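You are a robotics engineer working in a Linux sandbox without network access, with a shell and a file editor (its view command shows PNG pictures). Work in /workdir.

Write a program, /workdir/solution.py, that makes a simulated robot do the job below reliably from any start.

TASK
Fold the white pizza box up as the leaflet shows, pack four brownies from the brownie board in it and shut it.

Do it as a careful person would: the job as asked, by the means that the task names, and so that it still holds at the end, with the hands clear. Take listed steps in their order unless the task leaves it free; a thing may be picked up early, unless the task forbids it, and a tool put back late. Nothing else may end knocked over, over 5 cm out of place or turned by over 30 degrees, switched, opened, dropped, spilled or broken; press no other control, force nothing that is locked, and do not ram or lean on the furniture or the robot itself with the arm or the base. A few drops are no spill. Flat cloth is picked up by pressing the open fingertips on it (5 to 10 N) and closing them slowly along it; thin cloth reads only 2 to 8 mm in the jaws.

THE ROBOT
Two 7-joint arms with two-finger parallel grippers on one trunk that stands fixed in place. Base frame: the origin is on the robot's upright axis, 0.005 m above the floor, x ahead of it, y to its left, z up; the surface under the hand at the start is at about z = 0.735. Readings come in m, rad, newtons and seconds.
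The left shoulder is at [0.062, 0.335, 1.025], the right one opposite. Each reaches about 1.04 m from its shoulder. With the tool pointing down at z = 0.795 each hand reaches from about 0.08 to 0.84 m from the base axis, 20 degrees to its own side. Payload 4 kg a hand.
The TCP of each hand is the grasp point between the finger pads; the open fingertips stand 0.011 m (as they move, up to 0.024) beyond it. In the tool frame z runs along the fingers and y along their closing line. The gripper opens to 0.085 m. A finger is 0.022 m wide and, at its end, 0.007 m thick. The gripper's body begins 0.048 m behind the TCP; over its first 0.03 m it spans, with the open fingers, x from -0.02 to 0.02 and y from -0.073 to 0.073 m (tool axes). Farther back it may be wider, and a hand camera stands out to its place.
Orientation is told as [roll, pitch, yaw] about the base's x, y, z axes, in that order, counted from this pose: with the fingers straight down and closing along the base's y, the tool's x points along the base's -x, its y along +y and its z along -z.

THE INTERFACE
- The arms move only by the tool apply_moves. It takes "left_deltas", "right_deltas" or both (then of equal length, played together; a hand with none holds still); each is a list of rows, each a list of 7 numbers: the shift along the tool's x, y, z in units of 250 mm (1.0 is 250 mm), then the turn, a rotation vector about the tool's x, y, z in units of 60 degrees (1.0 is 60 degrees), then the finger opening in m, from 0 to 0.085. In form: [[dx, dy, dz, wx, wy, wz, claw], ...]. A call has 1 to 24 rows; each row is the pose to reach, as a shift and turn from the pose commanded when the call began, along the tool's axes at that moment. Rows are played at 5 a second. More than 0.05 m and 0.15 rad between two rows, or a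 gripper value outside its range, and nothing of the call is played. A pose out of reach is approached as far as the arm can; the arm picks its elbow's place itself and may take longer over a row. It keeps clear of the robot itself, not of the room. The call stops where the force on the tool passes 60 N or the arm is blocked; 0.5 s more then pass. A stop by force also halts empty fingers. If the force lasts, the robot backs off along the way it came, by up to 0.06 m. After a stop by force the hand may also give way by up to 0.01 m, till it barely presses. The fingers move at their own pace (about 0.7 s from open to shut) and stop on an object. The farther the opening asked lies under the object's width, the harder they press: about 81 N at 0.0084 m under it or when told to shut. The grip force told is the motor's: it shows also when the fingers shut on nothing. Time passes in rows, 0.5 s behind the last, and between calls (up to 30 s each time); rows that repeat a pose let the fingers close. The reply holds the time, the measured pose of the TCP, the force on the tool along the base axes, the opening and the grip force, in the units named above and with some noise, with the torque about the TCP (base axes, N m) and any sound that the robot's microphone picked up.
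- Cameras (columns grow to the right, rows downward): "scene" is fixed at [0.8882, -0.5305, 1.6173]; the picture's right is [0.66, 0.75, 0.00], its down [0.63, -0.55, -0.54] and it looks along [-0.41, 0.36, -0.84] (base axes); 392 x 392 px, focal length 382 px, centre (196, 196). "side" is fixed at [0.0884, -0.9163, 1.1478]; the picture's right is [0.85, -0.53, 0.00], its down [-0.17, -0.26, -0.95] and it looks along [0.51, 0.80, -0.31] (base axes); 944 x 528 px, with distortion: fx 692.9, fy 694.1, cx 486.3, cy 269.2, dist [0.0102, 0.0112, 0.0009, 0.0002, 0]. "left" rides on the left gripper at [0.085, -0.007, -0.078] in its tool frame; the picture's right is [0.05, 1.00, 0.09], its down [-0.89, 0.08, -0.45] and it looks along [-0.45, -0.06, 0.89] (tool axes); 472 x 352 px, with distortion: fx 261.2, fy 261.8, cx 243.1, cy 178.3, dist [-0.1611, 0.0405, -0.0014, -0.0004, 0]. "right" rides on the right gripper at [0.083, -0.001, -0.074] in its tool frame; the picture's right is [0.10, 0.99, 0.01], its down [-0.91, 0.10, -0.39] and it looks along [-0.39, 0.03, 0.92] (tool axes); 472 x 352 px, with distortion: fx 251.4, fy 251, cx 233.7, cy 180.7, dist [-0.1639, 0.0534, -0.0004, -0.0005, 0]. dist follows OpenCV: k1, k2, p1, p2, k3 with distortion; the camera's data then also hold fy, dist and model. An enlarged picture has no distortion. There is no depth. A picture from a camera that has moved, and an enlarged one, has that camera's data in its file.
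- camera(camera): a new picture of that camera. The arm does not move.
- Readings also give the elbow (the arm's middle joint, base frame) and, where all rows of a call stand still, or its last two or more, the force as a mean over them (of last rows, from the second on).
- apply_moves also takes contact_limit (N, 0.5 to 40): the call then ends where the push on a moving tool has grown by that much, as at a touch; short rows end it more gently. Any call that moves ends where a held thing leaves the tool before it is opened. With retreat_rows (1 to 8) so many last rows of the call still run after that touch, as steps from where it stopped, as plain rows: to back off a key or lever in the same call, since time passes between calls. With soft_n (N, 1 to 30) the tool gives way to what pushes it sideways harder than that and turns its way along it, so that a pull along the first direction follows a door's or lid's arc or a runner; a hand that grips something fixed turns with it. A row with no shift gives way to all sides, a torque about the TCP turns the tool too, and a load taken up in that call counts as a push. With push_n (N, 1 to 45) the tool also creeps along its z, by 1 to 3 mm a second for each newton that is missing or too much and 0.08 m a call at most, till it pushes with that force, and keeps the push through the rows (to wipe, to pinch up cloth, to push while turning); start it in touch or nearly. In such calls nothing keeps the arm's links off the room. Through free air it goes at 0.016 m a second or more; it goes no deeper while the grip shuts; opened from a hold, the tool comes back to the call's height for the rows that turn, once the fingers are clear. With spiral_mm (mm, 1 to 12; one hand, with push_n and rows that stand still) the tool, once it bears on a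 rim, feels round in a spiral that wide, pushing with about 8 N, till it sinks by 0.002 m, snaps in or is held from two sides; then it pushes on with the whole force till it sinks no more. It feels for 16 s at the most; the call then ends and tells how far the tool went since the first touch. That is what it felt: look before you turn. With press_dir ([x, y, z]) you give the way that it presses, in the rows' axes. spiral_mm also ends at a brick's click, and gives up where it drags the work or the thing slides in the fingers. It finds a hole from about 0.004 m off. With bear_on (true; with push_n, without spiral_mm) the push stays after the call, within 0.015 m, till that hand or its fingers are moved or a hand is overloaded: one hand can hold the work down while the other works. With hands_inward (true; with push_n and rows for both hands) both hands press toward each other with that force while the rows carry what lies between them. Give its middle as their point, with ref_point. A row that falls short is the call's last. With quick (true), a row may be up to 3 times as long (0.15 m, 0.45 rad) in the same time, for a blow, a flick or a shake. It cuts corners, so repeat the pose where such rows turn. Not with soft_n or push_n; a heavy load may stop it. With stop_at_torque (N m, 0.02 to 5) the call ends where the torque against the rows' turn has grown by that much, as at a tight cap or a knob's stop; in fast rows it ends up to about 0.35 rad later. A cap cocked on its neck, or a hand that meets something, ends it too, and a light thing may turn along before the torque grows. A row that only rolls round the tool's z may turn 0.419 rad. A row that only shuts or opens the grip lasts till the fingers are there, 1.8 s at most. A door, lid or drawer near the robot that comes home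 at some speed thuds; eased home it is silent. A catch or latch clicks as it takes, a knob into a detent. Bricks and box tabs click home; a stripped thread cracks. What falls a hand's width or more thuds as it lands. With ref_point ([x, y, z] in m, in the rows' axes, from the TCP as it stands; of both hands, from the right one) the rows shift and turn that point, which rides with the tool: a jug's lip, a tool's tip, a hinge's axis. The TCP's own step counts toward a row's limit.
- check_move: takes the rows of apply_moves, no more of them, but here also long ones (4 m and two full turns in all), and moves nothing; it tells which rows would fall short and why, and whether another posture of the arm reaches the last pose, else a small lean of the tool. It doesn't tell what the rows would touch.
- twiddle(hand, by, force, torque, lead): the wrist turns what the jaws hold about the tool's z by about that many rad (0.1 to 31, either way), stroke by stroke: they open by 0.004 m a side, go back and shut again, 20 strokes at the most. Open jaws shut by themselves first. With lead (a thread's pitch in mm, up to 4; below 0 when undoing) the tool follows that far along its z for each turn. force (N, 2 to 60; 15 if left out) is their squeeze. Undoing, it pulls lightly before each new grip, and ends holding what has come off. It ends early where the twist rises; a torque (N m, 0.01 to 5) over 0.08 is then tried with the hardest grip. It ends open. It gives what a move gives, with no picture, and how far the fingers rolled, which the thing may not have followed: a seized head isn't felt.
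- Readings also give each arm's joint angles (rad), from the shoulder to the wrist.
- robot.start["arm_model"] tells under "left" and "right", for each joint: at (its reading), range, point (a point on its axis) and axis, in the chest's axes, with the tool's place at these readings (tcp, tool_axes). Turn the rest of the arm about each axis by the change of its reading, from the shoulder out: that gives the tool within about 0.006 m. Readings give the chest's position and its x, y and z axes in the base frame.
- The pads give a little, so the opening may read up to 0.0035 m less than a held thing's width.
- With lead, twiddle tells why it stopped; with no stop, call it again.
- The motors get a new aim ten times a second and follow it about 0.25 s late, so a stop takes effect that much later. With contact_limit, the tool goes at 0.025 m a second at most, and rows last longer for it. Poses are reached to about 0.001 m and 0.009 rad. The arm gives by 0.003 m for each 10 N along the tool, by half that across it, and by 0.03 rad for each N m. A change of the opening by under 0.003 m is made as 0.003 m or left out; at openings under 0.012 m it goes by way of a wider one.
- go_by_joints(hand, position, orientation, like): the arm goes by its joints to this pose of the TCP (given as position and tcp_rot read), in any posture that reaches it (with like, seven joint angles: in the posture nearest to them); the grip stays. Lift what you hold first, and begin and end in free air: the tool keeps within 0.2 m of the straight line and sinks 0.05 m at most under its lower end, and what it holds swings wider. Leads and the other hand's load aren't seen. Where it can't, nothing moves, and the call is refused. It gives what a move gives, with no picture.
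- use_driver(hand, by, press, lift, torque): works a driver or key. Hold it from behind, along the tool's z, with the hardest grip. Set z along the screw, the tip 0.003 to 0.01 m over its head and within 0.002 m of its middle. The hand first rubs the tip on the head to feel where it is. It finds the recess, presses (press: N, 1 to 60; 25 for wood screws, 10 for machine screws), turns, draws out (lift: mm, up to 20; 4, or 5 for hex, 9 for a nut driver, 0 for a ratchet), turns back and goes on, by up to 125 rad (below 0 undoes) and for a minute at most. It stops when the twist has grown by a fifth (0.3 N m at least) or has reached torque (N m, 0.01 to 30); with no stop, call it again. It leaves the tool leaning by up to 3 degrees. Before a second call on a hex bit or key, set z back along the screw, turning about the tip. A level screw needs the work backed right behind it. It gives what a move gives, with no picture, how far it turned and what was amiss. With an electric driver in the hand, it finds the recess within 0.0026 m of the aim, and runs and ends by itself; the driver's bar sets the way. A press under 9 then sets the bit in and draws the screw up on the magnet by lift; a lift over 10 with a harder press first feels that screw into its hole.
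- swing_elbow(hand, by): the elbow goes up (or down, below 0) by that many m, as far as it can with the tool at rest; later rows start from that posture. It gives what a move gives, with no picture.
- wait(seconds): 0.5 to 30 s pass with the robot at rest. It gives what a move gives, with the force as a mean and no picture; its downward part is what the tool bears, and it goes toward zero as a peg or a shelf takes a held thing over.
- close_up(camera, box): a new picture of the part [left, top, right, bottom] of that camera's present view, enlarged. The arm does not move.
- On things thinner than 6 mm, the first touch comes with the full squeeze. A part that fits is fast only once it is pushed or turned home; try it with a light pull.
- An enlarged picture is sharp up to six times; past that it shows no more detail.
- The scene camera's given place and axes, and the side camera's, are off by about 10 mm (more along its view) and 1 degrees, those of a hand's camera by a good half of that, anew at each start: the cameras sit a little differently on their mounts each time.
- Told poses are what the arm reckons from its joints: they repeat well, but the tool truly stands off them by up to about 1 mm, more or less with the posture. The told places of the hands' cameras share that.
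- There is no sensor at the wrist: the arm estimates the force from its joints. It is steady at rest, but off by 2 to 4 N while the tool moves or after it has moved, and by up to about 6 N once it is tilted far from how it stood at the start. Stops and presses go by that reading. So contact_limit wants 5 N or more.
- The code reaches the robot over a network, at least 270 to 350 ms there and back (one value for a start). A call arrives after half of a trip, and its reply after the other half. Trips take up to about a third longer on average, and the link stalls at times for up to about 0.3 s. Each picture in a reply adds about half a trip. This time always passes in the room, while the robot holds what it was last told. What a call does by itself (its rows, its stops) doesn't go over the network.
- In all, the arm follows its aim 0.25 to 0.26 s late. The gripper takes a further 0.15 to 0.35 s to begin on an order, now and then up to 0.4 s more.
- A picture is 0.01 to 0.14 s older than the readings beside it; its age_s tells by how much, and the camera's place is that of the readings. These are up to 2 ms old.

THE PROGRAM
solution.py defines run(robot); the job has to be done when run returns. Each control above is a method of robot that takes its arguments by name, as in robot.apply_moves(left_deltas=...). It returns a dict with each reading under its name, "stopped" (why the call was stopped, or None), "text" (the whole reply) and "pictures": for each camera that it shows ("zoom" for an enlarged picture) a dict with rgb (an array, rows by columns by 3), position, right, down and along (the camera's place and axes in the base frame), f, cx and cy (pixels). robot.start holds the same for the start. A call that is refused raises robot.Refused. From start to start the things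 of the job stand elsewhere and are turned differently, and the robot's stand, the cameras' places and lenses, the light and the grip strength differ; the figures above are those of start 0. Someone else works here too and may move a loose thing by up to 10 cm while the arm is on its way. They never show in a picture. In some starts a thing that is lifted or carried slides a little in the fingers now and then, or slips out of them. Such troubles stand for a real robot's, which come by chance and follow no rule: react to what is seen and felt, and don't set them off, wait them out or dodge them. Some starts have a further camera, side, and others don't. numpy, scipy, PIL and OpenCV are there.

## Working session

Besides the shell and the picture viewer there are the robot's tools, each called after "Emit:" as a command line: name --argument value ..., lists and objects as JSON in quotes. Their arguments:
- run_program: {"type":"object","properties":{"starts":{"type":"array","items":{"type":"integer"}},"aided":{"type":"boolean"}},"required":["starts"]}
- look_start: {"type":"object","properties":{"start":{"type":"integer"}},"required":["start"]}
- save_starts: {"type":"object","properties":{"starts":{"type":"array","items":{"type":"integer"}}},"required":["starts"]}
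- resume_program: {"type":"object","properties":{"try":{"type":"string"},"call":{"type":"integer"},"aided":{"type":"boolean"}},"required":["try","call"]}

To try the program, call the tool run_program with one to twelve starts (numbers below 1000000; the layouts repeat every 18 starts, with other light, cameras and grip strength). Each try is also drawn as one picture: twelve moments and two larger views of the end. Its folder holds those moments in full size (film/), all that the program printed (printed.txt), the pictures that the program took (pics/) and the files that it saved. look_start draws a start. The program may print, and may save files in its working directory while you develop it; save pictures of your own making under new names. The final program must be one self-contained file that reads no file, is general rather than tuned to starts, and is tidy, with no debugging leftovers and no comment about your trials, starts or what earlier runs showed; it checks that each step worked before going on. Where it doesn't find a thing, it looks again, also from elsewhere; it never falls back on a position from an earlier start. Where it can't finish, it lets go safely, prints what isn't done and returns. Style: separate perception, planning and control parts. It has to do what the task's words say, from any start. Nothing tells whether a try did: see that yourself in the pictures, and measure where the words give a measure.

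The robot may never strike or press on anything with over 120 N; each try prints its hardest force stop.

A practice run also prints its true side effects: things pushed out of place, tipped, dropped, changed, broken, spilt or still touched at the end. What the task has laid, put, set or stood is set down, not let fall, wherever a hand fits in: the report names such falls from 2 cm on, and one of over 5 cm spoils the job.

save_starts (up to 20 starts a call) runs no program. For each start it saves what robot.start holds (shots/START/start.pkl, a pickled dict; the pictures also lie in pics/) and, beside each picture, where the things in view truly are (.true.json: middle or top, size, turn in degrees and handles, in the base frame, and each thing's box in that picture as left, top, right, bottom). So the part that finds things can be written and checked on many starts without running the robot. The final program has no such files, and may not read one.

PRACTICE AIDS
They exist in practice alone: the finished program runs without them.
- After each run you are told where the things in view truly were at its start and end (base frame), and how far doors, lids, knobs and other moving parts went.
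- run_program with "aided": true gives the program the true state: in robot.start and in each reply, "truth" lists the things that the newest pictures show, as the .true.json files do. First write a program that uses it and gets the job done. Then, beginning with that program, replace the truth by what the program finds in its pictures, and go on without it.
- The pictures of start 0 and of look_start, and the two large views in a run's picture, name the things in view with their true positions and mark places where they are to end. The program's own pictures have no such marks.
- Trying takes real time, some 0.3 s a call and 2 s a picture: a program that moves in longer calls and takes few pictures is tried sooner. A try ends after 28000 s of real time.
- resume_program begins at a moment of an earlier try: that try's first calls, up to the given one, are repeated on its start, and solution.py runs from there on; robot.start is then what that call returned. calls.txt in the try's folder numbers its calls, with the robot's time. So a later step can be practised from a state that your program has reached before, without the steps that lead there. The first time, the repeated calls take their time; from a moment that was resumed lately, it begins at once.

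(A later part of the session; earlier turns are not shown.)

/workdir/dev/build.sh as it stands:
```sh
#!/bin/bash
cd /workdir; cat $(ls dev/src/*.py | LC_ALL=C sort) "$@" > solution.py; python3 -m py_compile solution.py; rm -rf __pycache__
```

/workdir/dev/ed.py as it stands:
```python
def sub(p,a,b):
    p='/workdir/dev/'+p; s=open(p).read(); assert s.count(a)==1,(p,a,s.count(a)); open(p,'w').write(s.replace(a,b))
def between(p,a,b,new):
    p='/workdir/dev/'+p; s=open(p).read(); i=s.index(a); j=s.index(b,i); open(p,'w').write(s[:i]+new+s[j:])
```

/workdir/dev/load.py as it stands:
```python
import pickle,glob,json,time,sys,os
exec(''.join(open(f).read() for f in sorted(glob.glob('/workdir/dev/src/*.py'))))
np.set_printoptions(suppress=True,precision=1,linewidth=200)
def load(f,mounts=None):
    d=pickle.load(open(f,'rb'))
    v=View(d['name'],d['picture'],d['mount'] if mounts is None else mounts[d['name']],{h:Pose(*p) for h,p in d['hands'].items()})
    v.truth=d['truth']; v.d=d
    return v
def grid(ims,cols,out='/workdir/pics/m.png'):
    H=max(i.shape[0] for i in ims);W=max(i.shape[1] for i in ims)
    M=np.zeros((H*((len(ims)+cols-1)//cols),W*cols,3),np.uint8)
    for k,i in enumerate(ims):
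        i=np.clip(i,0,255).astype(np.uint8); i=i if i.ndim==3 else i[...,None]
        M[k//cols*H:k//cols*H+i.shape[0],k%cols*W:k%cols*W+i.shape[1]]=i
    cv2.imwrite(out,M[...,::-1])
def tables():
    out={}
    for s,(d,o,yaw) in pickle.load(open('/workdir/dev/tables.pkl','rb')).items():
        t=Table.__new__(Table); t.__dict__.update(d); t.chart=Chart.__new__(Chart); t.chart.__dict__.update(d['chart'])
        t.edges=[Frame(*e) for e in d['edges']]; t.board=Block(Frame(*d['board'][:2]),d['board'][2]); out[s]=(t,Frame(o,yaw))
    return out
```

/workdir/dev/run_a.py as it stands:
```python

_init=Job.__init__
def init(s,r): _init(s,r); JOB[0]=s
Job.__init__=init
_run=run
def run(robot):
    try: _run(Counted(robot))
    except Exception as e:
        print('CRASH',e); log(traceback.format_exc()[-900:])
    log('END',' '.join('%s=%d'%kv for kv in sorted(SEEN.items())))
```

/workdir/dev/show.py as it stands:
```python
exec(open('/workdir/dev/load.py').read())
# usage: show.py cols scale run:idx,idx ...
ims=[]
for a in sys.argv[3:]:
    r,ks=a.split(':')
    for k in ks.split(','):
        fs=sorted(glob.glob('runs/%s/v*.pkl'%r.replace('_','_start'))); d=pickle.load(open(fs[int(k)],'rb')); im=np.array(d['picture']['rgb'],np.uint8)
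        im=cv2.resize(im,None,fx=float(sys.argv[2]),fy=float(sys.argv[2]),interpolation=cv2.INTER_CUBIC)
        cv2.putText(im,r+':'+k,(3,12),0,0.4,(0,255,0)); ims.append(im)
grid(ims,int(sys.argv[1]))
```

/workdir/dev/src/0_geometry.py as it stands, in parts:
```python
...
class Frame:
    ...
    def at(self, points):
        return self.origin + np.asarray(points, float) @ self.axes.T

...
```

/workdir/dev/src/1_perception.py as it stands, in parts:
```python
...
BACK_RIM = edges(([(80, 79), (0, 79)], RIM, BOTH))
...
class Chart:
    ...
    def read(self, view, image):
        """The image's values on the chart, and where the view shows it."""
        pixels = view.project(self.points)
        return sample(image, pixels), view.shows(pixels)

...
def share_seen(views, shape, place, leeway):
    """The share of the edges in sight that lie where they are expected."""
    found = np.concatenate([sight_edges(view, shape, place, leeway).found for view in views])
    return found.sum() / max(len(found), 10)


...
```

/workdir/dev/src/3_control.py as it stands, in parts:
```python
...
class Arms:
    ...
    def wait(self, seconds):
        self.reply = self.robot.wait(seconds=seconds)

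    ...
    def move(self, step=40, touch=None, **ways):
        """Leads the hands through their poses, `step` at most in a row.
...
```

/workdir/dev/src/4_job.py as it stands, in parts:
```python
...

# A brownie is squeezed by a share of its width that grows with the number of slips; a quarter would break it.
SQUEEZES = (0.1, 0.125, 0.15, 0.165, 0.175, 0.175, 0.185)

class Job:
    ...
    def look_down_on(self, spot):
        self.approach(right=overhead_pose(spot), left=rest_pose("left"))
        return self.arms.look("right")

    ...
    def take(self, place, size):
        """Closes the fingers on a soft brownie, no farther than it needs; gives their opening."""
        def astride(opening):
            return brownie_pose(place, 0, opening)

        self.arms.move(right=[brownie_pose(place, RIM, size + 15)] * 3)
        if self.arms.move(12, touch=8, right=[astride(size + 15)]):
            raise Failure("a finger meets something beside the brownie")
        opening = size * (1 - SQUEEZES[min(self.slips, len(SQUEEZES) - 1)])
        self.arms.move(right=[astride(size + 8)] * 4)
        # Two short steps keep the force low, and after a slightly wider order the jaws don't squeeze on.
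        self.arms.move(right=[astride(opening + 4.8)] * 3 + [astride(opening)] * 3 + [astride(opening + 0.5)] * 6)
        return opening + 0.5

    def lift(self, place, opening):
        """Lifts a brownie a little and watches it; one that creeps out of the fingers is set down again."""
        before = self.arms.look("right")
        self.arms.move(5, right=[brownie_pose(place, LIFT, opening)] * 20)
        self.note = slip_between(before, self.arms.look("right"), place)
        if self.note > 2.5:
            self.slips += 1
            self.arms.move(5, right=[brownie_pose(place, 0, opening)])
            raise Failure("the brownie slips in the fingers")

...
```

```bash
cd /workdir; cat dev/src/1b_things.py; grep -n "BACK_RIM\|FRONT_RIM\|TRAY_PARTS" dev/src/*.py; sed -n 1,129p dev/src/2a_planning.py
```

```text
Block = namedtuple("Block", "place size")


def dark_spots(view, low, high, height):
    """Middles of brownie-sized dark patches on this level, the clearest first."""
    chart = Chart(np.array(low[:2]) - 45, np.array(high[:2]) + 45, height, 2.0)
    red, shown = chart.read(view, view.rgb[..., 0])
    red = cv2.blur(red, (3, 3))
    core = ndimage.maximum_filter(cv2.blur(np.where(shown, red, np.float32(255)), (9, 9)), 7)
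    ring = [np.roll(red * shown, (round(22 * sind(a)), round(22 * cosd(a))), (0, 1)) for a in range(0, 360, 20)]
    contrast = cv2.GaussianBlur(np.log((np.percentile(ring, 40, axis=0) + 5) / (core + 5)), (0, 0), 2)
    peaks = (contrast == ndimage.maximum_filter(contrast, 31)) & (contrast > 0.3)
    return chart.points[peaks][np.argsort(-contrast[peaks])]


def fit_block(views, foot, height, sizes, play):
    """The square block whose edges show best, standing within `play` of `foot`."""
    cell = sizes[0] / 90
    steps = np.arange(-sizes[1] / 2 - play, sizes[1] / 2 + play, cell)
    band = np.linspace(-0.4, 0.4, 15) * sizes[0]

    def edge_strength(frame):
        strength = 0
        for view, level in itertools.product(views, (0, height)):
            pixels = view.project(frame.at(np.concatenate(np.meshgrid(steps, band, level), axis=-1)))
            colours = np.array([sample(view.rgb[..., k], pixels) for k in range(3)])
            slopes = ndimage.gaussian_filter1d(colours - 0.6 * colours[2], 1.3, order=1) * view.shows(pixels)
            in_sight = (level > 0) | (np.sign(steps) * (frame.local(view.eye)[0] - steps) > 0)
            strength = strength + np.linalg.norm(np.median(slopes, axis=1), axis=0) * in_sight
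        return np.sqrt(strength)

    def best_at(frame):
        strengths = np.array([edge_strength(frame), edge_strength(frame.sub(0, 0, yaw=90))])
        pairs = [strengths[:, :-span] + strengths[:, span:] for span in range(90, int(sizes[1] / cell))]
        pair = max(pairs, key=lambda both: both.max(axis=1).sum())
        size = (len(steps) - pair.shape[1]) * cell
        return pair.max(axis=1).sum(), Block(frame.sub(*(steps[pair.argmax(axis=1)] + size / 2)), size)

    block = Block(Frame(foot), 0)
    for turns in (range(0, 90, 3), range(-4, 5)):
        block = max((best_at(block.place.sub(0, 0, yaw=by)) for by in turns), key=lambda found: found[0])[1]
    return block


def beyond_block(block, points):
    """Level distances of the points from a block, below zero within it."""
    beyond = np.abs(block.place.local(points)[..., :2]) - block.size / 2
    return np.linalg.norm(np.maximum(beyond, 0), axis=-1) + np.minimum(beyond.max(axis=-1), 0)


def within(outline, points):
    """Which of the points, in the outline's own frame, lie inside it."""
    low = outline[:, :2].min(axis=0) - 2
    columns, rows = (outline[:, :2].max(axis=0) - low + 3).astype(int)
    mask = cv2.fillPoly(np.zeros((rows, columns), np.float32), [np.round(outline[:, :2] - low).astype(np.int32)], 1)
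    return sample(mask, points[..., :2] - low) > 0.5


def table_edge(points, votes, headings):
    """The line that cuts off the most cells that aren't wood, as a frame with x pointing onto the table."""
    best = (np.inf, None)
    for angle in headings:
        depths = Frame(yaw=angle).local(points)[:, 0]
        order = np.argsort(depths)
        cut_off = np.cumsum(votes[order])
        if cut_off.min() < best[0]:
            best = (cut_off.min(), Frame(points[order[cut_off.argmin()]], angle))
    return best[1]


class Table:
    """A map of the table top: where it ends, and how far it is to the things that stand on it."""

    def __init__(self, views, blank):
        self.chart = chart = Chart((100, -700), (1100, 800), blank.origin[2], 5.0)
        card = within(BLANK_OUTLINE, blank.local(chart.points))
        near_card = ndimage.binary_dilation(card, iterations=3)
        around = ndimage.binary_dilation(near_card, iterations=12) & ~near_card
        wood, pale = np.zeros(card.shape), np.zeros(card.shape)
        for hand in HANDS:
            warmth, shown = map(np.array, zip(*(chart.read(view, view.warmth) for view in views if view.name == hand)))
            if (shown & card).sum() > 100:
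                warm = warmth > (np.median(warmth[shown & card]) + np.median(warmth[shown & around])) / 2
                wood += (shown & warm).sum(axis=0)
                pale += (shown & ~warm & ~near_card).sum(axis=0)
        votes = np.sign(wood - pale)
        near, left = chart.points[..., 0] < 520, chart.points[..., 1] > 450
        front = table_edge(chart.points[near], votes[near], range(-20, 21))
        self.edges = [front, table_edge(chart.points[left], votes[left], [front.yaw - 90])]
        far = (chart.points[..., 0] > 650) & (chart.points[..., 1] < 150) & ~near_card
        covered = ((pale > 0) | far) & (wood == 0) & (self.from_edge(chart.points) > 30)
        parts, _ = ndimage.label(ndimage.binary_opening(covered, np.ones((3, 3))))
        stand = (parts > 0) & (np.bincount(parts.ravel())[parts] * chart.cell ** 2 > 12000)
        stand[:, -1] = True
        self.to_stand = chart.cell * ndimage.distance_transform_edt(~stand)
        self.board = None

    def from_edge(self, points):
        return np.min([edge.local(points)[..., 0] for edge in self.edges], axis=0)

    def clearance(self, points):
        """Distances to the leaflet's stand, the board with its brownies and what juts over the table's left end."""
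        height = points[..., 2] - self.chart.height
        stand = np.hypot(sample(self.to_stand, self.chart.cells(points)), np.maximum(height - STAND_HEIGHT, 0))
        board = np.maximum(beyond_block(self.board, points), height - BOARD_HEIGHT - BROWNIE_HEIGHT)
        return np.min([stand, board, self.edges[1].local(points)[..., 0] - np.clip(height, 0, 80)], axis=0)


def top_patch(view, image, place, half=12):
    """The image's values where a brownie at this place has its top."""
    steps = np.linspace(-half, half, 9)
    return sample(image, view.project(place.at([(x, y, BROWNIE_HEIGHT) for x in steps for y in steps])))


def stands_out(view, place):
    """Whether a brownie's top at this place is both darker and less warm than the wood round it, as no shadow is."""
    ring = view.project(place.at([(50 * cosd(a), 50 * sind(a), BROWNIE_HEIGHT) for a in range(0, 360, 10)]))
    ring = ring[view.shows(ring)]
    return len(ring) > 0 and all(
        np.percentile(sample(image, ring), 65) - np.median(top_patch(view, image, place)) > least
        for image, least in ((np.log(view.rgb[..., 0] + 6), 0.35), (view.warmth, 0.08)))


def covers_place(view, place):
    """Whether a brownie shows in all quarters of this place: darker than wood, or less brown where it glares."""
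    red = view.rgb[..., 0]
    signs = [(red, 5), (red - 0.8 * view.rgb[..., 2], 55)]
    return all(sum(np.percentile(top_patch(view, image, place.sub(11 * x, 11 * y), 8), rank)
                   / max(np.median(image[view.clear > 0]), 20) for image, rank in signs) < 1.7
               for x in BOTH for y in BOTH)


def without_dark_things(view):
    masked, red = copy.copy(view), cv2.blur(view.rgb[..., 0], (3, 3))
    broad = ndimage.minimum_filter(ndimage.maximum_filter(red, 11), 21)
    masked.clear = view.clear * (broad > 0.55 * ndimage.maximum_filter(broad, 61))
    return masked


def find_board(views, table):
    """The board, looked for under the brownies."""
    top = table.chart.height + BOARD_HEIGHT + BROWNIE_HEIGHT
    spots = np.array([spot[:2] for view in views for spot in dark_spots(view, view.eye - 230, view.eye + 230, top)
                      if table.from_edge(spot) > 25 and stands_out(view, Frame(spot - BROWNIE_HEIGHT * UP))])
    if len(spots) < 4:
        raise Failure("the brownies aren't found")
    gaps = cdist(spots, spots)
    spots = spots[gaps[gaps.sum(axis=1).argmin()] < BOARD_SIZES[1]]
    middle = (spots.min(axis=0) + spots.max(axis=0)) / 2
    overhead = sorted(views, key=lambda view: np.linalg.norm(view.eye[:2] - middle))[:2]
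    return fit_block([without_dark_things(view) for view in overhead], (*middle, table.chart.height),
                     BOARD_HEIGHT, BOARD_SIZES, 25)


def tray_block(box):
    return Block(box, np.array([2 * SIDE_X + CARD, 2 * END_Y + CARD]))


def over_tray(box, point):
    return beyond_block(tray_block(box), point) < 0


def loose_brownies(view, table, box):
    """The brownies on the board and on the table that a picture shows from nearly above."""
    level = table.chart.height
    feet = [(spot[0], spot[1], level + BOARD_HEIGHT * (beyond_block(table.board, spot) < 0))
            for spot in dark_spots(view, view.eye - 130, view.eye + 130, level + BOARD_HEIGHT / 2 + BROWNIE_HEIGHT)
            if table.from_edge(spot) > 25 and not over_tray(box, spot)]
    blocks = [fit_block([view], foot, BROWNIE_HEIGHT, BROWNIE_SIZES, 14) for foot in feet]
    return [block for block in blocks if stands_out(view, block.place)]


def slip_between(before, after, place):
    """How far a brownie, first seen at this place, has stayed behind the hand whose camera took both pictures."""
    points = place.at([(x, y, BROWNIE_HEIGHT) for x in range(-14, 15) for y in range(-10, 45)])

    def pattern(view, shift):
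        return np.log(sample(view.grey, view.project(points + shift)) + 6)

    rise = after.eye - before.eye
    return min(np.arange(0, rise[2] + 1, 0.5), key=lambda slip: np.std(pattern(before, 0) - pattern(after, rise - slip * UP)))


class TrayView(namedtuple("TrayView", "view box")):
    """A picture of the open box from above. Against one of the empty box, it tells brownies from shadows."""

    def brightness(self, spot):
        view, box = self
        patch = top_patch(view, view.blue, box.sub(spot[0], spot[1], CARD))
        return (np.percentile(patch, 70) + 5) / (np.percentile(top_patch(view, view.blue, box, 80), 90) + 5)

    def holds(self, spot, empty):
        return self.brightness(spot) < 0.6 * empty.brightness(spot)

    def brownies(self, empty):
        view, box = self
        spots = dark_spots(view, box.origin - 110, box.origin + 110, box.origin[2] + CARD + BROWNIE_HEIGHT)
        blocks = [fit_block([view], spot - BROWNIE_HEIGHT * UP, BROWNIE_HEIGHT, BROWNIE_SIZES, 14)
                  for spot in spots if over_tray(box, spot)]
        return [block for block in blocks if self.holds(box.local(block.place.origin), empty)]
dev/src/1_perception.py:24:TRAY_PARTS = {"front rim": ([(0, -78.6), (80, -78.6)], RIM, BOTH), "side rims": ([(86, -68), (86, 68)], RIM, BOTH),
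dev/src/1_perception.py:26:FRONT_RIM = edges(TRAY_PARTS["front rim"])
dev/src/1_perception.py:27:BACK_RIM = edges(([(80, 79), (0, 79)], RIM, BOTH))
dev/src/4_job.py:232:        self.note = share_seen(self.views, FRONT_RIM, self.box, 5)
dev/src/4_job.py:251:        self.marks.update(TRAY_PARTS)
dev/src/4_job.py:390:        self.note = [share_seen(self.views, BACK_RIM, self.box, 5)]
dev/src/4_job.py:394:        self.note.append(share_seen([self.arms.look("left")], FRONT_RIM, self.box, 5))

# ------------------------------------------------------------------------- planning

Stroke = namedtuple("Stroke", "poses step dwell", defaults=(40, 0))
SHOULDER = {"left": np.array([60.0, 335.0, 1025.0]), "right": np.array([60.0, -335.0, 1025.0])}
UPPER_ARM, FOREARM, WRIST = 421.0, 314.0, 310.0


def divided(start, poses, step, most_turn=0.14):
    """The way through the poses, cut into rows."""
    rows = []
    for pose in poses:
        rotation = Rotation.from_matrix(start.axes.T @ pose.axes).as_rotvec()
        shift = pose.tcp - start.tcp
        count = int(np.ceil(max(np.linalg.norm(shift) / step, np.linalg.norm(rotation) / most_turn, 0.5) - 1e-6))
        rows += [Pose(start.tcp + shift * k / count,
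                      start.axes @ Rotation.from_rotvec(rotation * k / count).as_matrix(), pose.opening)
                 for k in range(1, count)] + [pose]
        start = pose
    return rows


def lean_and_roll(hand, pose):
    """The hand's lean as a rotation vector, and its camera's heading, counted round from the arm's."""
    axis = np.cross(UP, -pose.axes[:, 2])
    lean = axis / max(np.linalg.norm(axis), 1e-9) * np.arccos(np.clip(-pose.axes[2, 2], -1, 1))
    camera = heading(Rotation.from_rotvec(-lean).apply(pose.axes[:, 0]))
    arm = heading(pose.tcp - WRIST * pose.axes[:, 2] - SHOULDER[hand])
    return lean, arm + wrap(camera - arm)


def free_way(hand, start, goal):
    """Poses on the straight line to the goal, on which the camera never faces its shoulder."""
    (lean0, roll0), (lean1, roll1) = lean_and_roll(hand, start), lean_and_roll(hand, goal)
    count = int(abs(roll1 - roll0) // 60) + 1
    return [Pose(start.tcp + (goal.tcp - start.tcp) * t,
                 Rotation.from_rotvec(lean0 + (lean1 - lean0) * t).as_matrix()
                 @ turn("z", roll0 + (roll1 - roll0) * t + 180) @ TOOL_DOWN, goal.opening)
            for t in np.arange(1, count) / count] + [goal]


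def elbows(hand, wrists):
    """Where the elbow stands for these wrist places, if it is as high as it can be."""
    line = wrists - SHOULDER[hand]
    length = np.linalg.norm(line, axis=-1, keepdims=True)
    way = line / length
    along = np.clip((length ** 2 + UPPER_ARM ** 2 - FOREARM ** 2) / (2 * length), -UPPER_ARM, UPPER_ARM)
    across = UP - way * way[..., 2:]
    across /= np.linalg.norm(across, axis=-1, keepdims=True)
    return SHOULDER[hand] + along * way + np.sqrt(UPPER_ARM ** 2 - along ** 2) * across


def reach_margin(hand, poses, shifts=np.zeros(3)):
    """How much reach is left at the worst of the poses, for each shift of them; a degree counts 2 mm."""
    fingers, camera = (np.array([pose.axes[:, k] for pose in poses]) for k in (2, 0))
    wrists = np.array([pose.tcp for pose in poses]) - WRIST * fingers + np.asarray(shifts)[..., None, :]
    length = np.linalg.norm(wrists - SHOULDER[hand], axis=-1)
    forearm = wrists - elbows(hand, wrists)
    forearm /= np.linalg.norm(forearm, axis=-1, keepdims=True)
    bend = np.degrees(np.arccos(np.clip((forearm * fingers).sum(axis=-1), -1, 1)))
    roll = np.degrees(np.arctan2((forearm * np.cross(fingers, camera)).sum(axis=-1), (forearm * camera).sum(axis=-1)))
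    roll_left = 172 - np.abs(roll) + 3 * np.maximum(25 - bend, 0)
    return np.min([733 - length, length - 250, 3 * (116 - bend), 2 * roll_left], axis=(0, -1))


def arm_give(hand, pose):
    """How the arm yields to a force, in mm for each newton: pushed up, it also swings outward."""
    line = pose.tips - SHOULDER[hand]
    reach, axes = np.linalg.norm(line[:2]), turn("z", heading(line))
    swing = np.clip((reach - 190) / 1200, 0.06, 0.27)
    return axes @ np.array([[0.6, 0, swing], [0, 0.6, 0], [swing, 0, 0.14 + reach / 1170]]) @ axes.T


def arm_spheres(hand, pose):
    wrist = pose.tcp - WRIST * pose.axes[:, 2]
    elbow = elbows(hand, wrist)
    links = np.vstack([np.linspace(SHOULDER[hand], elbow, 8), np.linspace(elbow, wrist, 7)])
    middles, radii = pose.spheres()
    return np.vstack([middles, links]), np.concatenate([radii, np.full(len(links), 52)])


def arm_gaps(hand, poses, other_poses):
    """The room between one arm in all these poses and the other arm in each of its own."""
    middles, radii = (np.concatenate(part) for part in zip(*(arm_spheres(hand, pose) for pose in poses)))
    others = [arm_spheres(OTHER[hand], pose) for pose in other_poses]
    return [(cdist(middles, other) - radii[:, None] - other_radii).min() + 30 for other, other_radii in others]


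def poses_of(strokes):
    return [pose for stroke in strokes for pose in stroke.poses]


def survey_poses(hand, shift):
    side, y = (1, 300) if hand == "left" else (-1, -200)
    room = Frame(shift)
    return [room.hand(560, y, 1150, 0, 85, 45, 180), room.hand(480, y, 1060, 0, 85, 10, 180),
            room.hand(460, y, 1060, side * 85, 85)]


def rest_pose(hand):
    return Frame().hand(480, 400 if hand == "left" else -250, 1020, -60 if hand == "left" else 60, 85)


def lookout_poses(spot, height):
    """Both hands over a spot, their cameras facing each other."""
    middle = Frame((np.clip(spot[0], 420, 640), np.clip(spot[1], 40, 250), spot[2]), -90)
    return {hand: middle.hand(side * 125, 0, height, outward(-side), 85, 15, outward(side))
            for hand, side in zip(HANDS, BOTH)}


def overhead_pose(spot):
    """The right hand's camera looks straight down on this spot."""
    return Frame(spot, -15).hand(0, -40, 235, 90, 85, 22, -90)


def search_spots(board, box):
    """The board, then the way from it to the box and the ground on both sides, as far as the arm gets."""
    way = np.linspace(board, box, 4)
    beside = [spot + (shift, 0, 0) for spot in way[::2] for shift in (120, -120)] + [board - (0, 120, 0)]
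    return [board] + [spot for spot in [*way[1:], *beside] if reach_margin("right", [overhead_pose(spot)]) > 0]


def hover_pose(hand, spot, height, swing=0.0, lean=0.0):
    """Over a spot or as near as the arm gets at ease, the camera swung out of the arm's line."""
    line = (spot - SHOULDER[hand]) * (1, 1, 0)
    length = np.linalg.norm(line)
    x, y, _ = SHOULDER[hand] + line * np.clip(length, 400 + 330 * sind(lean), 620 + 330 * sind(lean)) / length
    return Frame((x, y, spot[2]), heading(line) + swing).hand(0, 0, height, 0, 85, lean, 180)
```

```bash
cd /workdir; sed -n 215,308p dev/src/2b_folds.py; grep -h -E "small" runs/130*/log.txt | head -50 | tr '\n' ';'
```

```text
    def folding(start, end, count):
        return [across(20 + 26 * cosd(a) + 1.5 * sind(a), 1.5 + 26 * sind(a) - 1.5 * cosd(a))
                for a in np.linspace(start, end, count)]

    return [Stroke([across(50, 35, up, 58, lean=0, away=55) for up in (170, 116)]
                   + [across(50, 35, 116, 58), across(50, 35), across(46, 24), across(46, 24)]),
            Stroke(folding(55, 100, 7)), Stroke(folding(100, 140, 6)),
            Stroke([across(0, 14), across(0, 8), across(0, 7, opening=3)])]


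def wing_release_strokes(box, side):
    return [Stroke([across_wing(box, side, 0, 7, opening=50), across_wing(box, side, 15, 60, back=45),
                    across_wing(box, side, 15, 60, 190, 60, lean=0, away=10)])]


def flap_pinch(box, share, angle, opening, up=12):
    """On the lid's flap, with the lid laid back by a share of the way that keeps the hand upright."""
    wall, slope = np.array(LID_AT_REST) * (1 - share) + np.array([28, 50]) * share
    return lid_frame(box, wall, slope).sub(-40, 0, LID, axes=turn("x", angle)).hand(0, 0, up, 0, opening)


def flap_grasp_strokes(box):
    return [Stroke([flap_pinch(box, 0, 0, 50, 60), flap_pinch(box, 0, 0, 50)]), Stroke([flap_pinch(box, 0, 0, 1)] * 2)]


def flap_turn_strokes(box):
    """Creases the flap only so far that its spring later holds the lid shut."""
    return [Stroke([flap_pinch(box, t, 100 * t, 1) for t in np.linspace(0, 1, 11)]),
            Stroke([flap_pinch(box, t, 50 + 50 * t, 1) for t in np.linspace(1, 0, 6)]),
            Stroke([flap_pinch(box, 0, 50, 30)] * 2 + [flap_pinch(box, 0, 50, 30, 60)])]


BERTHS = [(-35, 37), (35, 37), (-35, -23), (35, -23)]
GRIP_HEIGHT, LIFT = 4.0, 10.0


def brownie_pose(place, height, opening):
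    """The fingers astride a brownie's place, closing along its x."""
    return place.hand(0, 2, GRIP_HEIGHT + height, 90, opening, 8, -90)


def carrying_way(start, box, berth, obstacles):
    """To above the berth, just high enough over the table and the obstacles, given as blocks with their heights."""
    def lifted(pose):
        tops = [block.place.origin[2] + height - max(beyond_block(block, pose.tips) - 50, 0) for block, height in obstacles]
        return pose.shifted(UP * (max(box.origin[2], *tops) + LIFT + GRIP_HEIGHT - pose.tips[2]))

    goal = brownie_pose(box.sub(*berth), LIFT, start.opening)
    return [lifted(pose) for pose in [start] + divided(start, free_way("right", start, goal), 15)]


def laying_strokes(box, berth, opening):
    place = box.sub(*berth, CARD)
    return [Stroke([brownie_pose(place, height, opening) for height in (RIM, 12)], 20),
            Stroke([brownie_pose(place, 0.5, opening)], 5)]


def shutting_turns(box):
    """Strokes of both hands in turn: the left backs the back wall and leads the lid, the right tucks its flap in."""
    ajar = 156

    def front(y, z, lean):
        return box.hand(0, y - 7 * cosd(lean), z - 7 * sind(lean), 0, 0, lean, -90)

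    def back(y, z, lean):
        return box.hand(0, y + 7 * cosd(lean), z - 7 * sind(lean), 0, 0, lean, 90)

    def astride_hinge(slope, away=0):
        return box.hand(0, 79 + away, 35 + away / 2, 0, 65, 189 - slope, 90, pad=90)

    def on_lid(opening, lean):
        return box.hand(0, 24.5, 70.5, 0, opening, lean, 90, pad=-90)

    def on_flap(slope, bend, gap=1.5):
        angle = slope + bend
        return front(END_Y + 1.5 + LID * cosd(slope) + 24 * cosd(angle) + gap * sind(angle),
                     WALL + 1.5 + LID * sind(slope) + 24 * sind(angle) - gap * cosd(angle), 27)

    return [("left", Stroke([back(250, 220, 0), back(230, 44, 3)])),
            ("right", Stroke([front(-100, 90, 45), front(-100, 32, 50), front(-79, 32, 50)])),
            # The wall comes up before the lid comes over, or the wings would catch on the ears.
            ("left", Stroke([back(171, 44, 14), back(132, 46, 22), back(110, 48, 28), back(90, 56, 30), back(70, 59, 30)], 8)),
            ("left", Stroke([back(63, 54.5, 22), on_lid(0, 20)], 6)),
            ("left", Stroke([on_lid(opening, 20) for opening in range(5, 86, 5)] + [on_lid(85, 20)] * 2
                            + [on_lid(opening, 33) for opening in (85, 80, 75, 70)] + [astride_hinge(ajar)] * 3)),
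            ("right", Stroke([front(-125, 36, 50), front(-125, 115, 30), on_flap(ajar, 48, 20)], 20)),
            ("right", Stroke([on_flap(ajar, bend) for bend in (48, 62, 76, 90, 104, 117)], 4)),
            ("right", Stroke([on_flap(162, 117), on_flap(167, 115)], 4)),
            ("left", Stroke([astride_hinge(174)], 3)),
            ("right", Stroke([front(-75, 58, 30), front(-75, 85, 30), front(-42, 85, 30)], 15)),
            ("right", Stroke([front(-42, 45, 30)], 5)),
            ("left", Stroke([astride_hinge(174, 25)], 15)),
            ("right", Stroke([front(-42, 110, 30), front(-100, 130, 45)]))]
small 0 6:3>36:14;small 1 6:8>47:11;small 2 10:5>39:18;small 3 10:4>39:12;small 4 6:10>36:17;small 5 6:8>28:17;small 6 6:0>28:18;small 7 10:10>39:7;small 8 6:9>47:16;small 9 6:1>43:8;small 10 6:2>36:14;small 11 6:9>36:10;small 12 6:0>43:10;small 13 10:12>39:10;small 14 10:8>39:14;small 15 6:12>43:14;small 16 6:1>28:9;small 17 2:1>28:5;small 18 10:9>39:8;small 19 6:3>36:16;small 20 10:6>39:24;small 21 10:3>39:11;small 22 6:9>39:9;small 23 6:4>28:12;small 24 6:0>36:9,28:19;small 25 10:16>39:19!;small 26 10:11>39:15!;small 27 6:14>43:6;small 28 6:1>28:24;small 29 2:1>28:16,36:5;small 30 2:0>28:12;small 31 10:8>36:7;small 32 6:9>47:7;small 33 6:5>47:4;small 34 10:10>39:14;small 35 10:11>39:12;small 36 6:10>36:7;small 37 6:1>36:12;small 38 10:15>43:8;small 39 6:9>47:9;small 40 6:4>43:16;small 41 6:1>39:17;small 42 6:11>36:16;small 43 6:7>36:13;small 44 6:2>36:7,28:4;small 45 10:21>39:15!;small 46 6:12>36:5;small 47 6:8>43:19!;
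```

```bash
cd /workdir; python3 dev/show.py 2 1.4 117_55:105,106 117_61:105,106 2>&1 | tail -2; sed -n 1,40p dev/src/1_perception.py; grep -n "def share_seen" -A22 dev/src/1_perception.py; grep -h is_shut runs/1[01]*/log.txt | awk '{print $5,$6}' | tr '\n' ' '
```

```text
                                                                                       ~~^^^^^^^^
IndexError: list index out of range

# ----------------------------------------------------------------------- perception

Edges = namedtuple("Edges", "points normals")


def edges(*parts, pitch=5.0):
    """Points along lines given as (corners, height, sides), with normals that point off the card."""
    points, normals = [], []
    for corners, height, sides in parts:
        for a, b in zip(np.array(corners[:-1], float), np.array(corners[1:], float)):
            length = np.linalg.norm(b - a)
            way = (b - a) / length
            for along, side in itertools.product(np.arange(3, length - 2.5, pitch), sides):
                x, y = a + along * way
                points.append((side * x, y, height))
                normals.append((side * way[1], -way[0], 0))
    return Edges(np.array(points), np.array(normals))


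FLAT_PARTS = {"front": (FRONT_CUT, CARD, BOTH), "lid": (LID_CUT, CARD, BOTH),
              -1: (SIDE_CUT, CARD, [-1]), 1: (SIDE_CUT, CARD, [1])}
FLAT_BLANK = edges(*FLAT_PARTS.values())
TRAY_PARTS = {"front rim": ([(0, -78.6), (80, -78.6)], RIM, BOTH), "side rims": ([(86, -68), (86, 68)], RIM, BOTH),
              "foot": ([(0, -77.5), (87.5, -77.5), (87.5, 68)], 0, BOTH)}
FRONT_RIM = edges(TRAY_PARTS["front rim"])
BACK_RIM = edges(([(80, 79), (0, 79)], RIM, BOTH))


def sample(image, pixels):
    """Values of a one-channel image between its pixels."""
    return ndimage.map_coordinates(image, [pixels[..., 1], pixels[..., 0]], order=1, mode="nearest")


class View:
    """A picture with its camera. `mount` corrects the camera's told place: a shift and a turn."""

    def __init__(self, name, picture, mount, hands):
        self.name, self.mount = name, mount
        self.rgb = np.asarray(picture["rgb"], np.float32)
239:def share_seen(views, shape, place, leeway):
240-    """The share of the edges in sight that lie where they are expected."""
241-    found = np.concatenate([sight_edges(view, shape, place, leeway).found for view in views])
242-    return found.sum() / max(len(found), 10)
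243-
244-
245-def edge_contrast(view, frame, ends):
246-    """How clearly the view shows a cut edge between these ends, on card that faces the frame's x."""
247-    contrasts = []
248-    for face in (-CARD / 2, CARD / 2):
249-        pixels = view.project(np.linspace(*frame.sub(face, 0).at(ends), 15))
250-        across = (pixels[-1] - pixels[0])[::-1] * (1, -1)
251-        across *= 1.2 / np.linalg.norm(across)
252-        step = np.log((sample(view.blue, pixels + across) + 10) / (sample(view.blue, pixels - across) + 10))
253-        contrasts.append(abs(np.median(step * view.shows(pixels))))
254-    return max(contrasts)
255-
256-
257-def side_angle(views, box, side):
258-    """The angle at which a side wall's cut edge shows best."""
259-    def clarity(angle):
260-        ends = [(side * (SIDE_X + SIDE * cosd(angle)), y, 1.5 + SIDE * sind(angle)) for y in (-65, 65)]
261-        return sum(np.sqrt(edge_contrast(view, box, ends)) for view in views)
[1.0, 1.0] [0.7, 0.97] [1.0, 1.0] [0.0] e(0.0 [0.0] e(-0.3 [1.0, 0.83] [1.0, 0.0] [1.0, 1.0] [1.0, 1.0] [1.0, 0.9] [0.0] e(-0.0 [0.0] e(0.1 [0.0] e(-0.3 [0.0] e(0.2 [0.0] e(-1.0 [0.0] e(-1.0 [0.0] e(0.5 [0.0] e(0.4 [0.0] e(0.5 [0.0] e(0.7 [0.0] e(0.4 [0.0] e(0.4 [0.0] e(-0.2 [0.0] e(-0.1 [0.0] e(0.4 [0.0] e(0.1 [0.0] e(0.5 [0.0] e(-0.1 [0.0] e(-0.1 [0.0] e(0.5 [0.0] e(-0.1 [1.0, 0.9] [0.0] e(-0.2 [0.0] e(0.4 [0.0] e(0.5 [1.0, 1.0] [1.0, 0.9] [1.0, 1.0] [1.0, 0.93] [0.3] e(0.2 [0.4] e(-0.2 [1.0, 1.0] [0.8, 1.0] [1.0, 0.9] [1.0, 0.93] 
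```

View /workdir/pics/m.png

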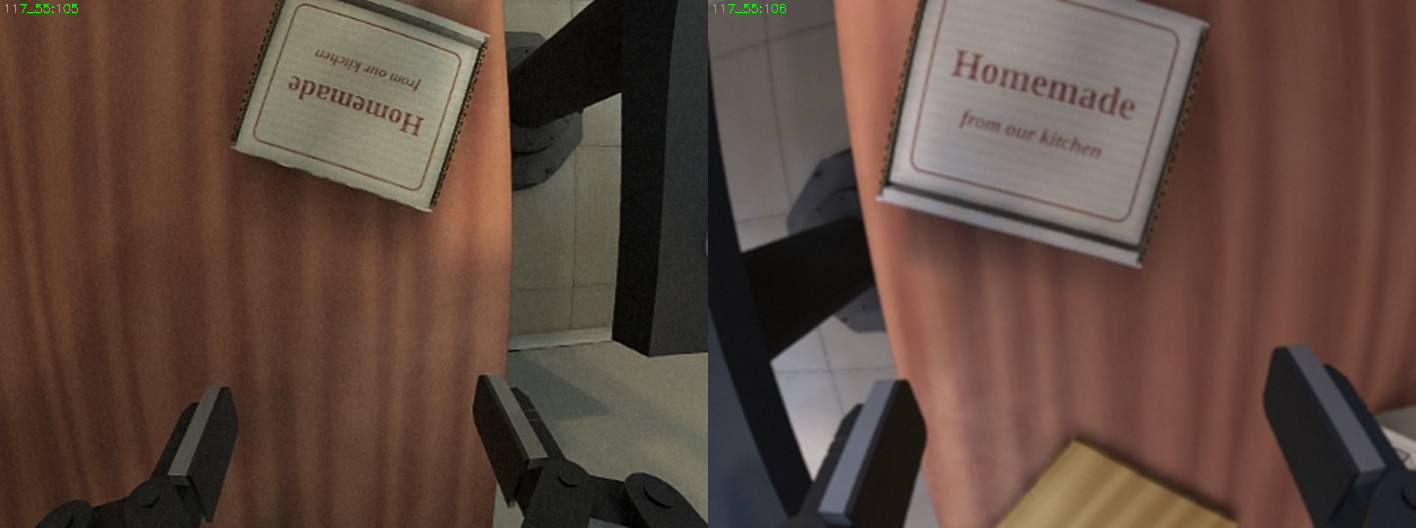

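```bash
cd /workdir; grep -H is_shut runs/117*/log.txt; python3 dev/show.py 2 1.5 117_55:105,106 2>&1 | tail -2; sed -n 40,238p dev/src/1_perception.py
```

```text
runs/117_start54/log.txt:c416 t923 v101 is_shut [1.0, 0.93] e(0.4 -1.6 0.4 0.3) 
runs/117_start55/log.txt:c434 t927 v107 is_shut [0.3] e(0.2 -0.1 0.3 -0.3) 
runs/117_start55/log.txt:c458 t985 v111 is_shut [0.4] e(-0.2 -0.5 0.3 -0.2) 
runs/117_start56/log.txt:c390 t820 v94 is_shut [1.0, 1.0] e(0.6 -0.7 0.3 0.2) 
runs/117_start61/log.txt:c388 t850 v94 is_shut [0.8, 1.0] e(-0.3 -0.8 0.5 0.4) 
runs/117_start66/log.txt:c409 t883 v94 is_shut [1.0, 0.9] e(-0.6 0.6 0.1 -0.2) 
runs/117_start69/log.txt:c409 t902 v98 is_shut [1.0, 0.93] e(-0.3 -0.9 0.3 -0.5) 
        self.rgb = np.asarray(picture["rgb"], np.float32)
        self.origin = np.array(picture["position"]) * 1000
        self.axes = np.column_stack([picture[key] for key in ("right", "down", "along")])
        self.focal = np.array([picture["f"], picture.get("fy", picture["f"])])
        self.centre = np.array([picture["cx"], picture["cy"]]) - 0.5
        self.dist = np.array(picture.get("dist", np.zeros(5)), float)
        smooth = cv2.GaussianBlur(self.rgb, (0, 0), 0.7)
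        self.blue = smooth[..., 2]
        self.grey = smooth.mean(axis=2)
        self.warmth = np.log((smooth[..., 0] + 6) / (self.blue + 6))
        self.clear = self.unhidden(hands)

    @property
    def eye(self):
        return self.origin + self.axes @ self.mount[:3]

    def camera_axes(self, mount):
        return self.axes @ Rotation.from_rotvec(np.radians(mount[3:])).as_matrix()

    def project(self, points, mount=None):
        """Pixels of points in the base frame; far off the picture for those it can't show."""
        mount = self.mount if mount is None else mount
        seen = (points - self.origin - self.axes @ mount[:3]) @ self.camera_axes(mount)
        depth = np.maximum(seen[..., 2], 1.0)
        x, y = seen[..., 0] / depth, seen[..., 1] / depth
        k1, k2, p1, p2, k3 = self.dist
        r2 = np.minimum(x * x + y * y, 2.4)
        radial = 1 + r2 * (k1 + r2 * (k2 + r2 * k3))
        skew = 2 * np.clip(p1 * y + p2 * x, -0.01, 0.01)
        bent = np.stack([x * (radial + skew) + p2 * r2, y * (radial + skew) + p1 * r2], axis=-1)
        return bent * self.focal + self.centre

    def rays(self, pixels):
        """Unit vectors in the base frame through these pixels."""
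        bent = (np.asarray(pixels, float).reshape(-1, 1, 2) - self.centre) / self.focal
        flat = cv2.undistortPoints(bent, np.eye(3), self.dist).reshape(-1, 2)
        rays = np.column_stack([flat, np.ones(len(flat))]) @ self.camera_axes(self.mount).T
        return rays / np.linalg.norm(rays, axis=1, keepdims=True)

    def on_level(self, pixels, height):
        rays = self.rays(pixels)
        return self.eye + rays * ((height - self.eye[2]) / np.minimum(rays[:, 2:], -0.05))

    def unhidden(self, hands, step=4):
        """Mask of the pixels that no hand covers."""
        rows, columns = self.grey.shape
        grid = np.stack(np.meshgrid(np.arange(step / 2, columns, step), np.arange(step / 2, rows, step)), axis=-1)
        rays = self.rays(grid)
        clear = np.ones(len(rays), bool)
        for hand, pose in hands.items():
            middles, radii = pose.spheres(body=hand != self.name)
            offsets = middles - self.eye
            along = rays @ offsets.T
            clear &= ~((along > 0) & ((offsets ** 2).sum(axis=1) - along ** 2 < radii ** 2)).any(axis=1)
        coarse = clear.reshape(grid.shape[:2]).astype(np.float32)
        return cv2.resize(coarse, (columns, rows), interpolation=cv2.INTER_NEAREST)

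    def shows(self, pixels):
        rows, columns = self.grey.shape
        within = (pixels >= 1).all(axis=-1) & (pixels < (columns - 2, rows - 2)).all(axis=-1)
        return within & (sample(self.clear, pixels) > 0.5)


class Chart:
    """A level grid of cells, on which pictures are laid out as seen from straight above."""

    def __init__(self, low, high, height, cell):
        self.low, self.height, self.cell = np.array(low[:2], float), height, cell
        x, y = np.meshgrid(np.arange(low[0], high[0], cell), np.arange(low[1], high[1], cell))
        self.points = np.stack([x, y, np.full(x.shape, float(height))], axis=-1)

    def cells(self, points):
        return (points[..., :2] - self.low) / self.cell

    def read(self, view, image):
        """The image's values on the chart, and where the view shows it."""
        pixels = view.project(self.points)
        return sample(image, pixels), view.shows(pixels)

    def paleness(self, view):
        """From -1 on wood to 1 on things as colourless as the card; 0 where nothing is seen."""
        warmth, shown = self.read(view, view.warmth)
        if shown.sum() < 100:
            return np.zeros(shown.shape, np.float32)
        pale, wood = np.percentile(warmth[shown], (8, 85))
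        step = np.clip((wood - pale) / 2, 0.08, 0.25)
        return (np.clip((pale + step - warmth) / (0.5 * step), -1, 1) * shown).astype(np.float32)


def search_shape(views, shape, low, high, table, yaws, cell=4.0, gap=7.0):
    """Rough place of card with these edges, its origin within low..high, and how well it matches."""
    reach = int(np.ceil((np.linalg.norm(shape.points[:, :2], axis=1).max() + gap) / cell)) + 1
    levels = []
    for level in np.unique(shape.points[:, 2]):
        chart = Chart(np.array(low) - reach * cell, np.array(high) + reach * cell, table + level, cell)
        pale = np.clip(sum(chart.paleness(view) for view in views), -1, 1)
        levels.append((shape.points[:, 2] == level, cv2.GaussianBlur(pale, (0, 0), 0.8)))
    best = (-np.inf, None)
    for yaw in yaws:
        score = 0
        for chosen, pale in levels:
            stencil = np.zeros((2 * reach + 1, 2 * reach + 1), np.float32)
            for side in (1, -1):
                spots = (shape.points[chosen] - side * gap * shape.normals[chosen]) @ turn("z", yaw).T
                column, row = (np.round(spots[:, :2] / cell).astype(int) + reach).T
                np.add.at(stencil, (row, column), side / (2 * len(shape.points)))
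            score = score + cv2.matchTemplate(pale, stencil, cv2.TM_CCORR)
        row, column = np.unravel_index(score.argmax(), score.shape)
        if score[row, column] > best[0]:
            best = (score[row, column], Frame((low[0] + column * cell, low[1] + row * cell, table), yaw))
    return best[1], best[0]


Sighting = namedtuple("Sighting", "view points pixels normals scale lengthwise found")


def sight_edges(view, shape, place, leeway):
    """Where the picture shows the card ending, within `leeway` of each expected edge point."""
    pixels = view.project(place.at(shape.points))
    tangents = view.project(place.at(shape.points + np.cross(UP, shape.normals))) - pixels
    normals = tangents[:, ::-1] * (1, -1) / (np.linalg.norm(tangents, axis=1, keepdims=True) + 1e-9)
    scale = ((view.project(place.at(shape.points + shape.normals)) - pixels) * normals).sum(axis=1)
    normals, scale = normals * np.sign(scale)[:, None], np.abs(scale)
    span = np.clip(leeway * scale, 2, 30)
    ends = (span + 3)[:, None] * normals
    heights, outside = shape.points[:, 2], ((place.local(view.eye) - shape.points) * shape.normals).sum(axis=1)
    against_table = (heights == CARD) | ((heights > CARD) == (outside < 10))
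    usable = against_table & view.shows(pixels - ends) & view.shows(pixels + ends) & (scale > 0.15)
    points, pixels, normals, scale, span = (v[usable] for v in (shape.points, pixels, normals, scale, span))

    steps = np.arange(-36, 36.1, 0.5)
    lines = pixels[:, None] + steps[None, :, None] * normals[:, None]
    beside = normals[:, None, ::-1] * (1, -1)
    blue, warmth = (np.mean([sample(image, lines + k * beside) for k in (-1.5, 0, 1.5)], axis=0)
                    for image in (view.blue, view.warmth))
    drop = np.roll(blue, 1, axis=1) - np.roll(blue, -1, axis=1)
    warming = np.roll(warmth, -7, axis=1) - np.roll(warmth, 5, axis=1)
    merit = drop * np.clip(warming / 0.15, 0, 1) * (np.abs(steps) <= span[:, None])
    merit *= (drop >= np.roll(drop, 1, axis=1)) & (drop > np.roll(drop, -1, axis=1))
    line, best = np.arange(len(points)), merit.argmax(axis=1)
    before, peak, after = (drop[line, best + k] for k in (-1, 0, 1))
    offset = steps[best] + 0.25 * (after - before) / np.maximum(2 * peak - before - after, 1e-6)
    found = merit[line, best] > 0.04 * blue[line, best]
    return Sighting(view, points[found], (pixels + offset[:, None] * normals)[found], normals[found],
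                    scale[found], np.abs(shape.normals[usable, 0]) > 0.7, found)


def splayed(points, by):
    """The side rims lean in or out a little, and a shut lid ends short of them."""
    x, y, z = points.T
    return np.column_stack([x + by * x / SIDE_X * (z > CARD), y, z])


def misfit(sighting, place, splay, mount=None):
    """Distances in pixels between the sighted edges and those of card at this place."""
    expected = sighting.view.project(place.at(splayed(sighting.points, splay)), mount)
    return ((sighting.pixels - expected) * sighting.normals).sum(axis=1)


def tolerance(sighting):
    """In pixels; a rim may show by either face of the card."""
    return np.maximum(1.2, np.where(sighting.points[:, 2] > CARD, CARD, 2) * sighting.scale)


MOUNT_DOUBT = np.array([6, 6, 9, 0.7, 0.7, 0.7])


def fit_shape(views, shape, place, leeways=(8, 4, 2.5), table_doubt=0.01, calibrate=False):
    """Exact place of card with these edges, and the share of them, lengthwise and across, that agree.

    The table's height may give by about `table_doubt`. With `calibrate`, the cameras'
    mounts are fitted too and are corrected in place.
    """
    mounts = {view.name: view.mount for view in views} if calibrate else {}
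    table, splay = place.origin[2], 0.0

    def unpack(values):
        return Frame(values[:3], values[3]), values[4], dict(zip(mounts, values[5:].reshape(-1, 6)))

    def errors(values):
        frame, splay, tried = unpack(values)
        off = np.concatenate([misfit(s, frame, splay, tried.get(s.view.name)) for s in sightings])
        off = np.sign(off) * slack * np.sqrt(np.log1p((off / slack) ** 2))
        return np.concatenate([off, [(values[2] - table) / table_doubt, splay], (values[:4] - start[:4]) / 30]
                              + [mount / MOUNT_DOUBT for mount in tried.values()])

    for leeway in leeways:
        shape = shape._replace(points=splayed(shape.points, splay))
        sightings = [sight_edges(view, shape, place, leeway) for view in views]
        slack = leeway / 4
        start = np.concatenate([place.origin, [place.yaw, 0], *mounts.values()])
        place, splay, fitted = unpack(least_squares(errors, start, x_scale="jac", max_nfev=25).x)
        for name, mount in fitted.items():
            mounts[name][:] = mount
    sought = np.concatenate([s.lengthwise for s in sightings])
    agreeing = np.concatenate([s.lengthwise[s.found][np.abs(misfit(s, place, splay)) < tolerance(s)] for s in sightings])
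    return place, min((agreeing == way).sum() / max((sought == way).sum(), 15) for way in (False, True))
```

View /workdir/pics/m.png

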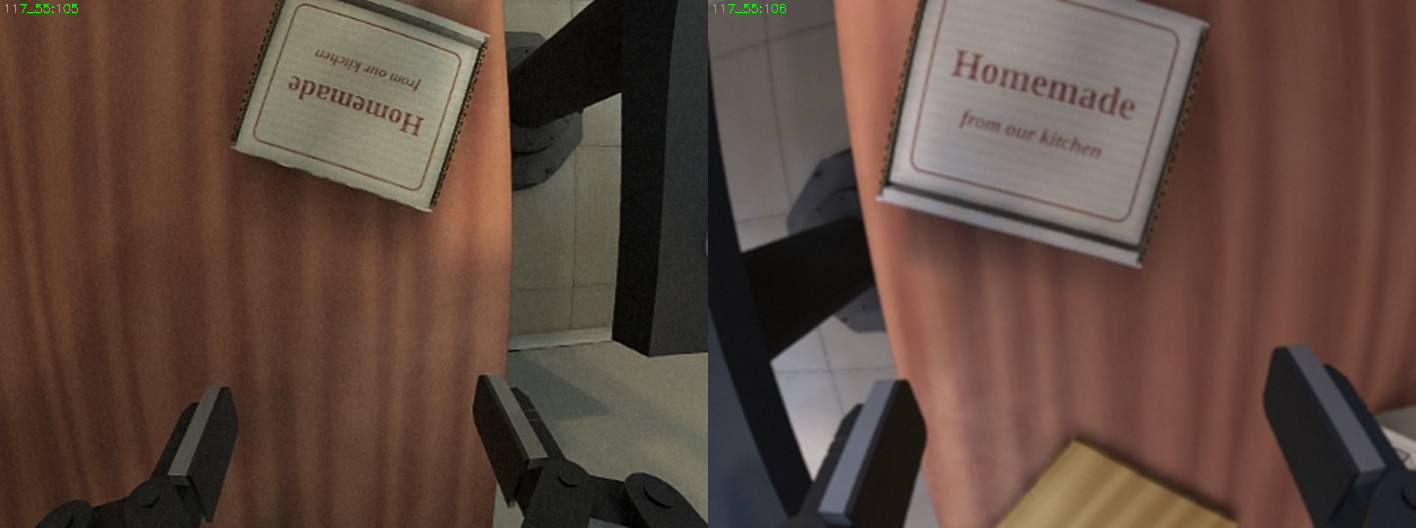

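```bash
cd /workdir; cat > /tmp/e.py <<'EOF'
exec(open('dev/ed.py').read())
sub('src/4_job.py','''# A brownie is squeezed by a share of its width that grows with the number of slips; a quarter would break it.
SQUEEZES = (0.1, 0.125, 0.15, 0.165, 0.175, 0.175, 0.185)''','''# How far under a brownie's width the jaws are sent, step by step, after each number of slips.
# They first just touch it, since a long stroke into it would dent it.
SQUEEZES = ((1, 3.1), (1, 5.5), (1, 3.1, 6.2), (1, 4.3, 7.9), (1, 4.5, 8.4), (1, 4.5, 8.4), (1, 4.8, 8.8))''')
between('src/4_job.py','        opening = size * (1 - SQUEEZES','    def lift(self','''        self.arms.move(right=[astride(size + 4)])
        for squeeze in SQUEEZES[min(self.slips, len(SQUEEZES) - 1)]:
            self.arms.move(right=[astride(size - squeeze)])
        self.arms.wait(0.5)
        return self.arms.commanded["right"].opening

''')
sub('src/4_job.py','self.note = [share_seen(self.views, BACK_RIM, self.box, 5)]','self.note = [share_seen([self.look_down_on(self.box.at((0, -60, 0)))], BACK_RIM, self.box, 5)]')
EOF
python3 /tmp/e.py; cat dev/ed.py; grep -n "def take" -A24 dev/src/4_job.py; dev/build.sh dev/dbg.py dev/run_a.py; cat dev/sum.py
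```

```text
def sub(p,a,b):
    p='/workdir/dev/'+p; s=open(p).read(); assert s.count(a)==1,(p,a,s.count(a)); open(p,'w').write(s.replace(a,b))
def between(p,a,b,new):
    p='/workdir/dev/'+p; s=open(p).read(); i=s.index(a); j=s.index(b,i); open(p,'w').write(s[:i]+new+s[j:])
322:    def take(self, place, size):
323-        """Closes the fingers on a soft brownie, no farther than it needs; gives their opening."""
324-        def astride(opening):
325-            return brownie_pose(place, 0, opening)
326-
327-        self.arms.move(right=[brownie_pose(place, RIM, size + 15)] * 3)
328-        if self.arms.move(12, touch=8, right=[astride(size + 15)]):
329-            raise Failure("a finger meets something beside the brownie")
330-        self.arms.move(right=[astride(size + 4)])
331-        for squeeze in SQUEEZES[min(self.slips, len(SQUEEZES) - 1)]:
332-            self.arms.move(right=[astride(size - squeeze)])
333-        self.arms.wait(0.5)
334-        return self.arms.commanded["right"].opening
335-
336-    def lift(self, place, opening):
337-        """Lifts a brownie a little and watches it; one that creeps out of the fingers is set down again."""
338-        before = self.arms.look("right")
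339-        self.arms.move(5, right=[brownie_pose(place, LIFT, opening)] * 20)
340-        self.note = slip_between(before, self.arms.look("right"), place)
341-        if self.note > 2.5:
342-            self.slips += 1
343-            self.arms.move(5, right=[brownie_pose(place, 0, opening)])
344-            raise Failure("the brownie slips in the fingers")
345-
346-    def expect_held(self):
import sys,glob,re
for r in sorted(glob.glob('/workdir/runs/%s_start*'%sys.argv[1]),key=lambda r:int(r.split('start')[1])):
    L=open(r+'/log.txt').read().split('\n')
    print(r.split('_')[-1],'|'.join(l.replace('PRINT ','').replace('Trying again: ','')[:70] for l in L if l.startswith('PRINT')),*[l for l in L if l.startswith('END')])
```

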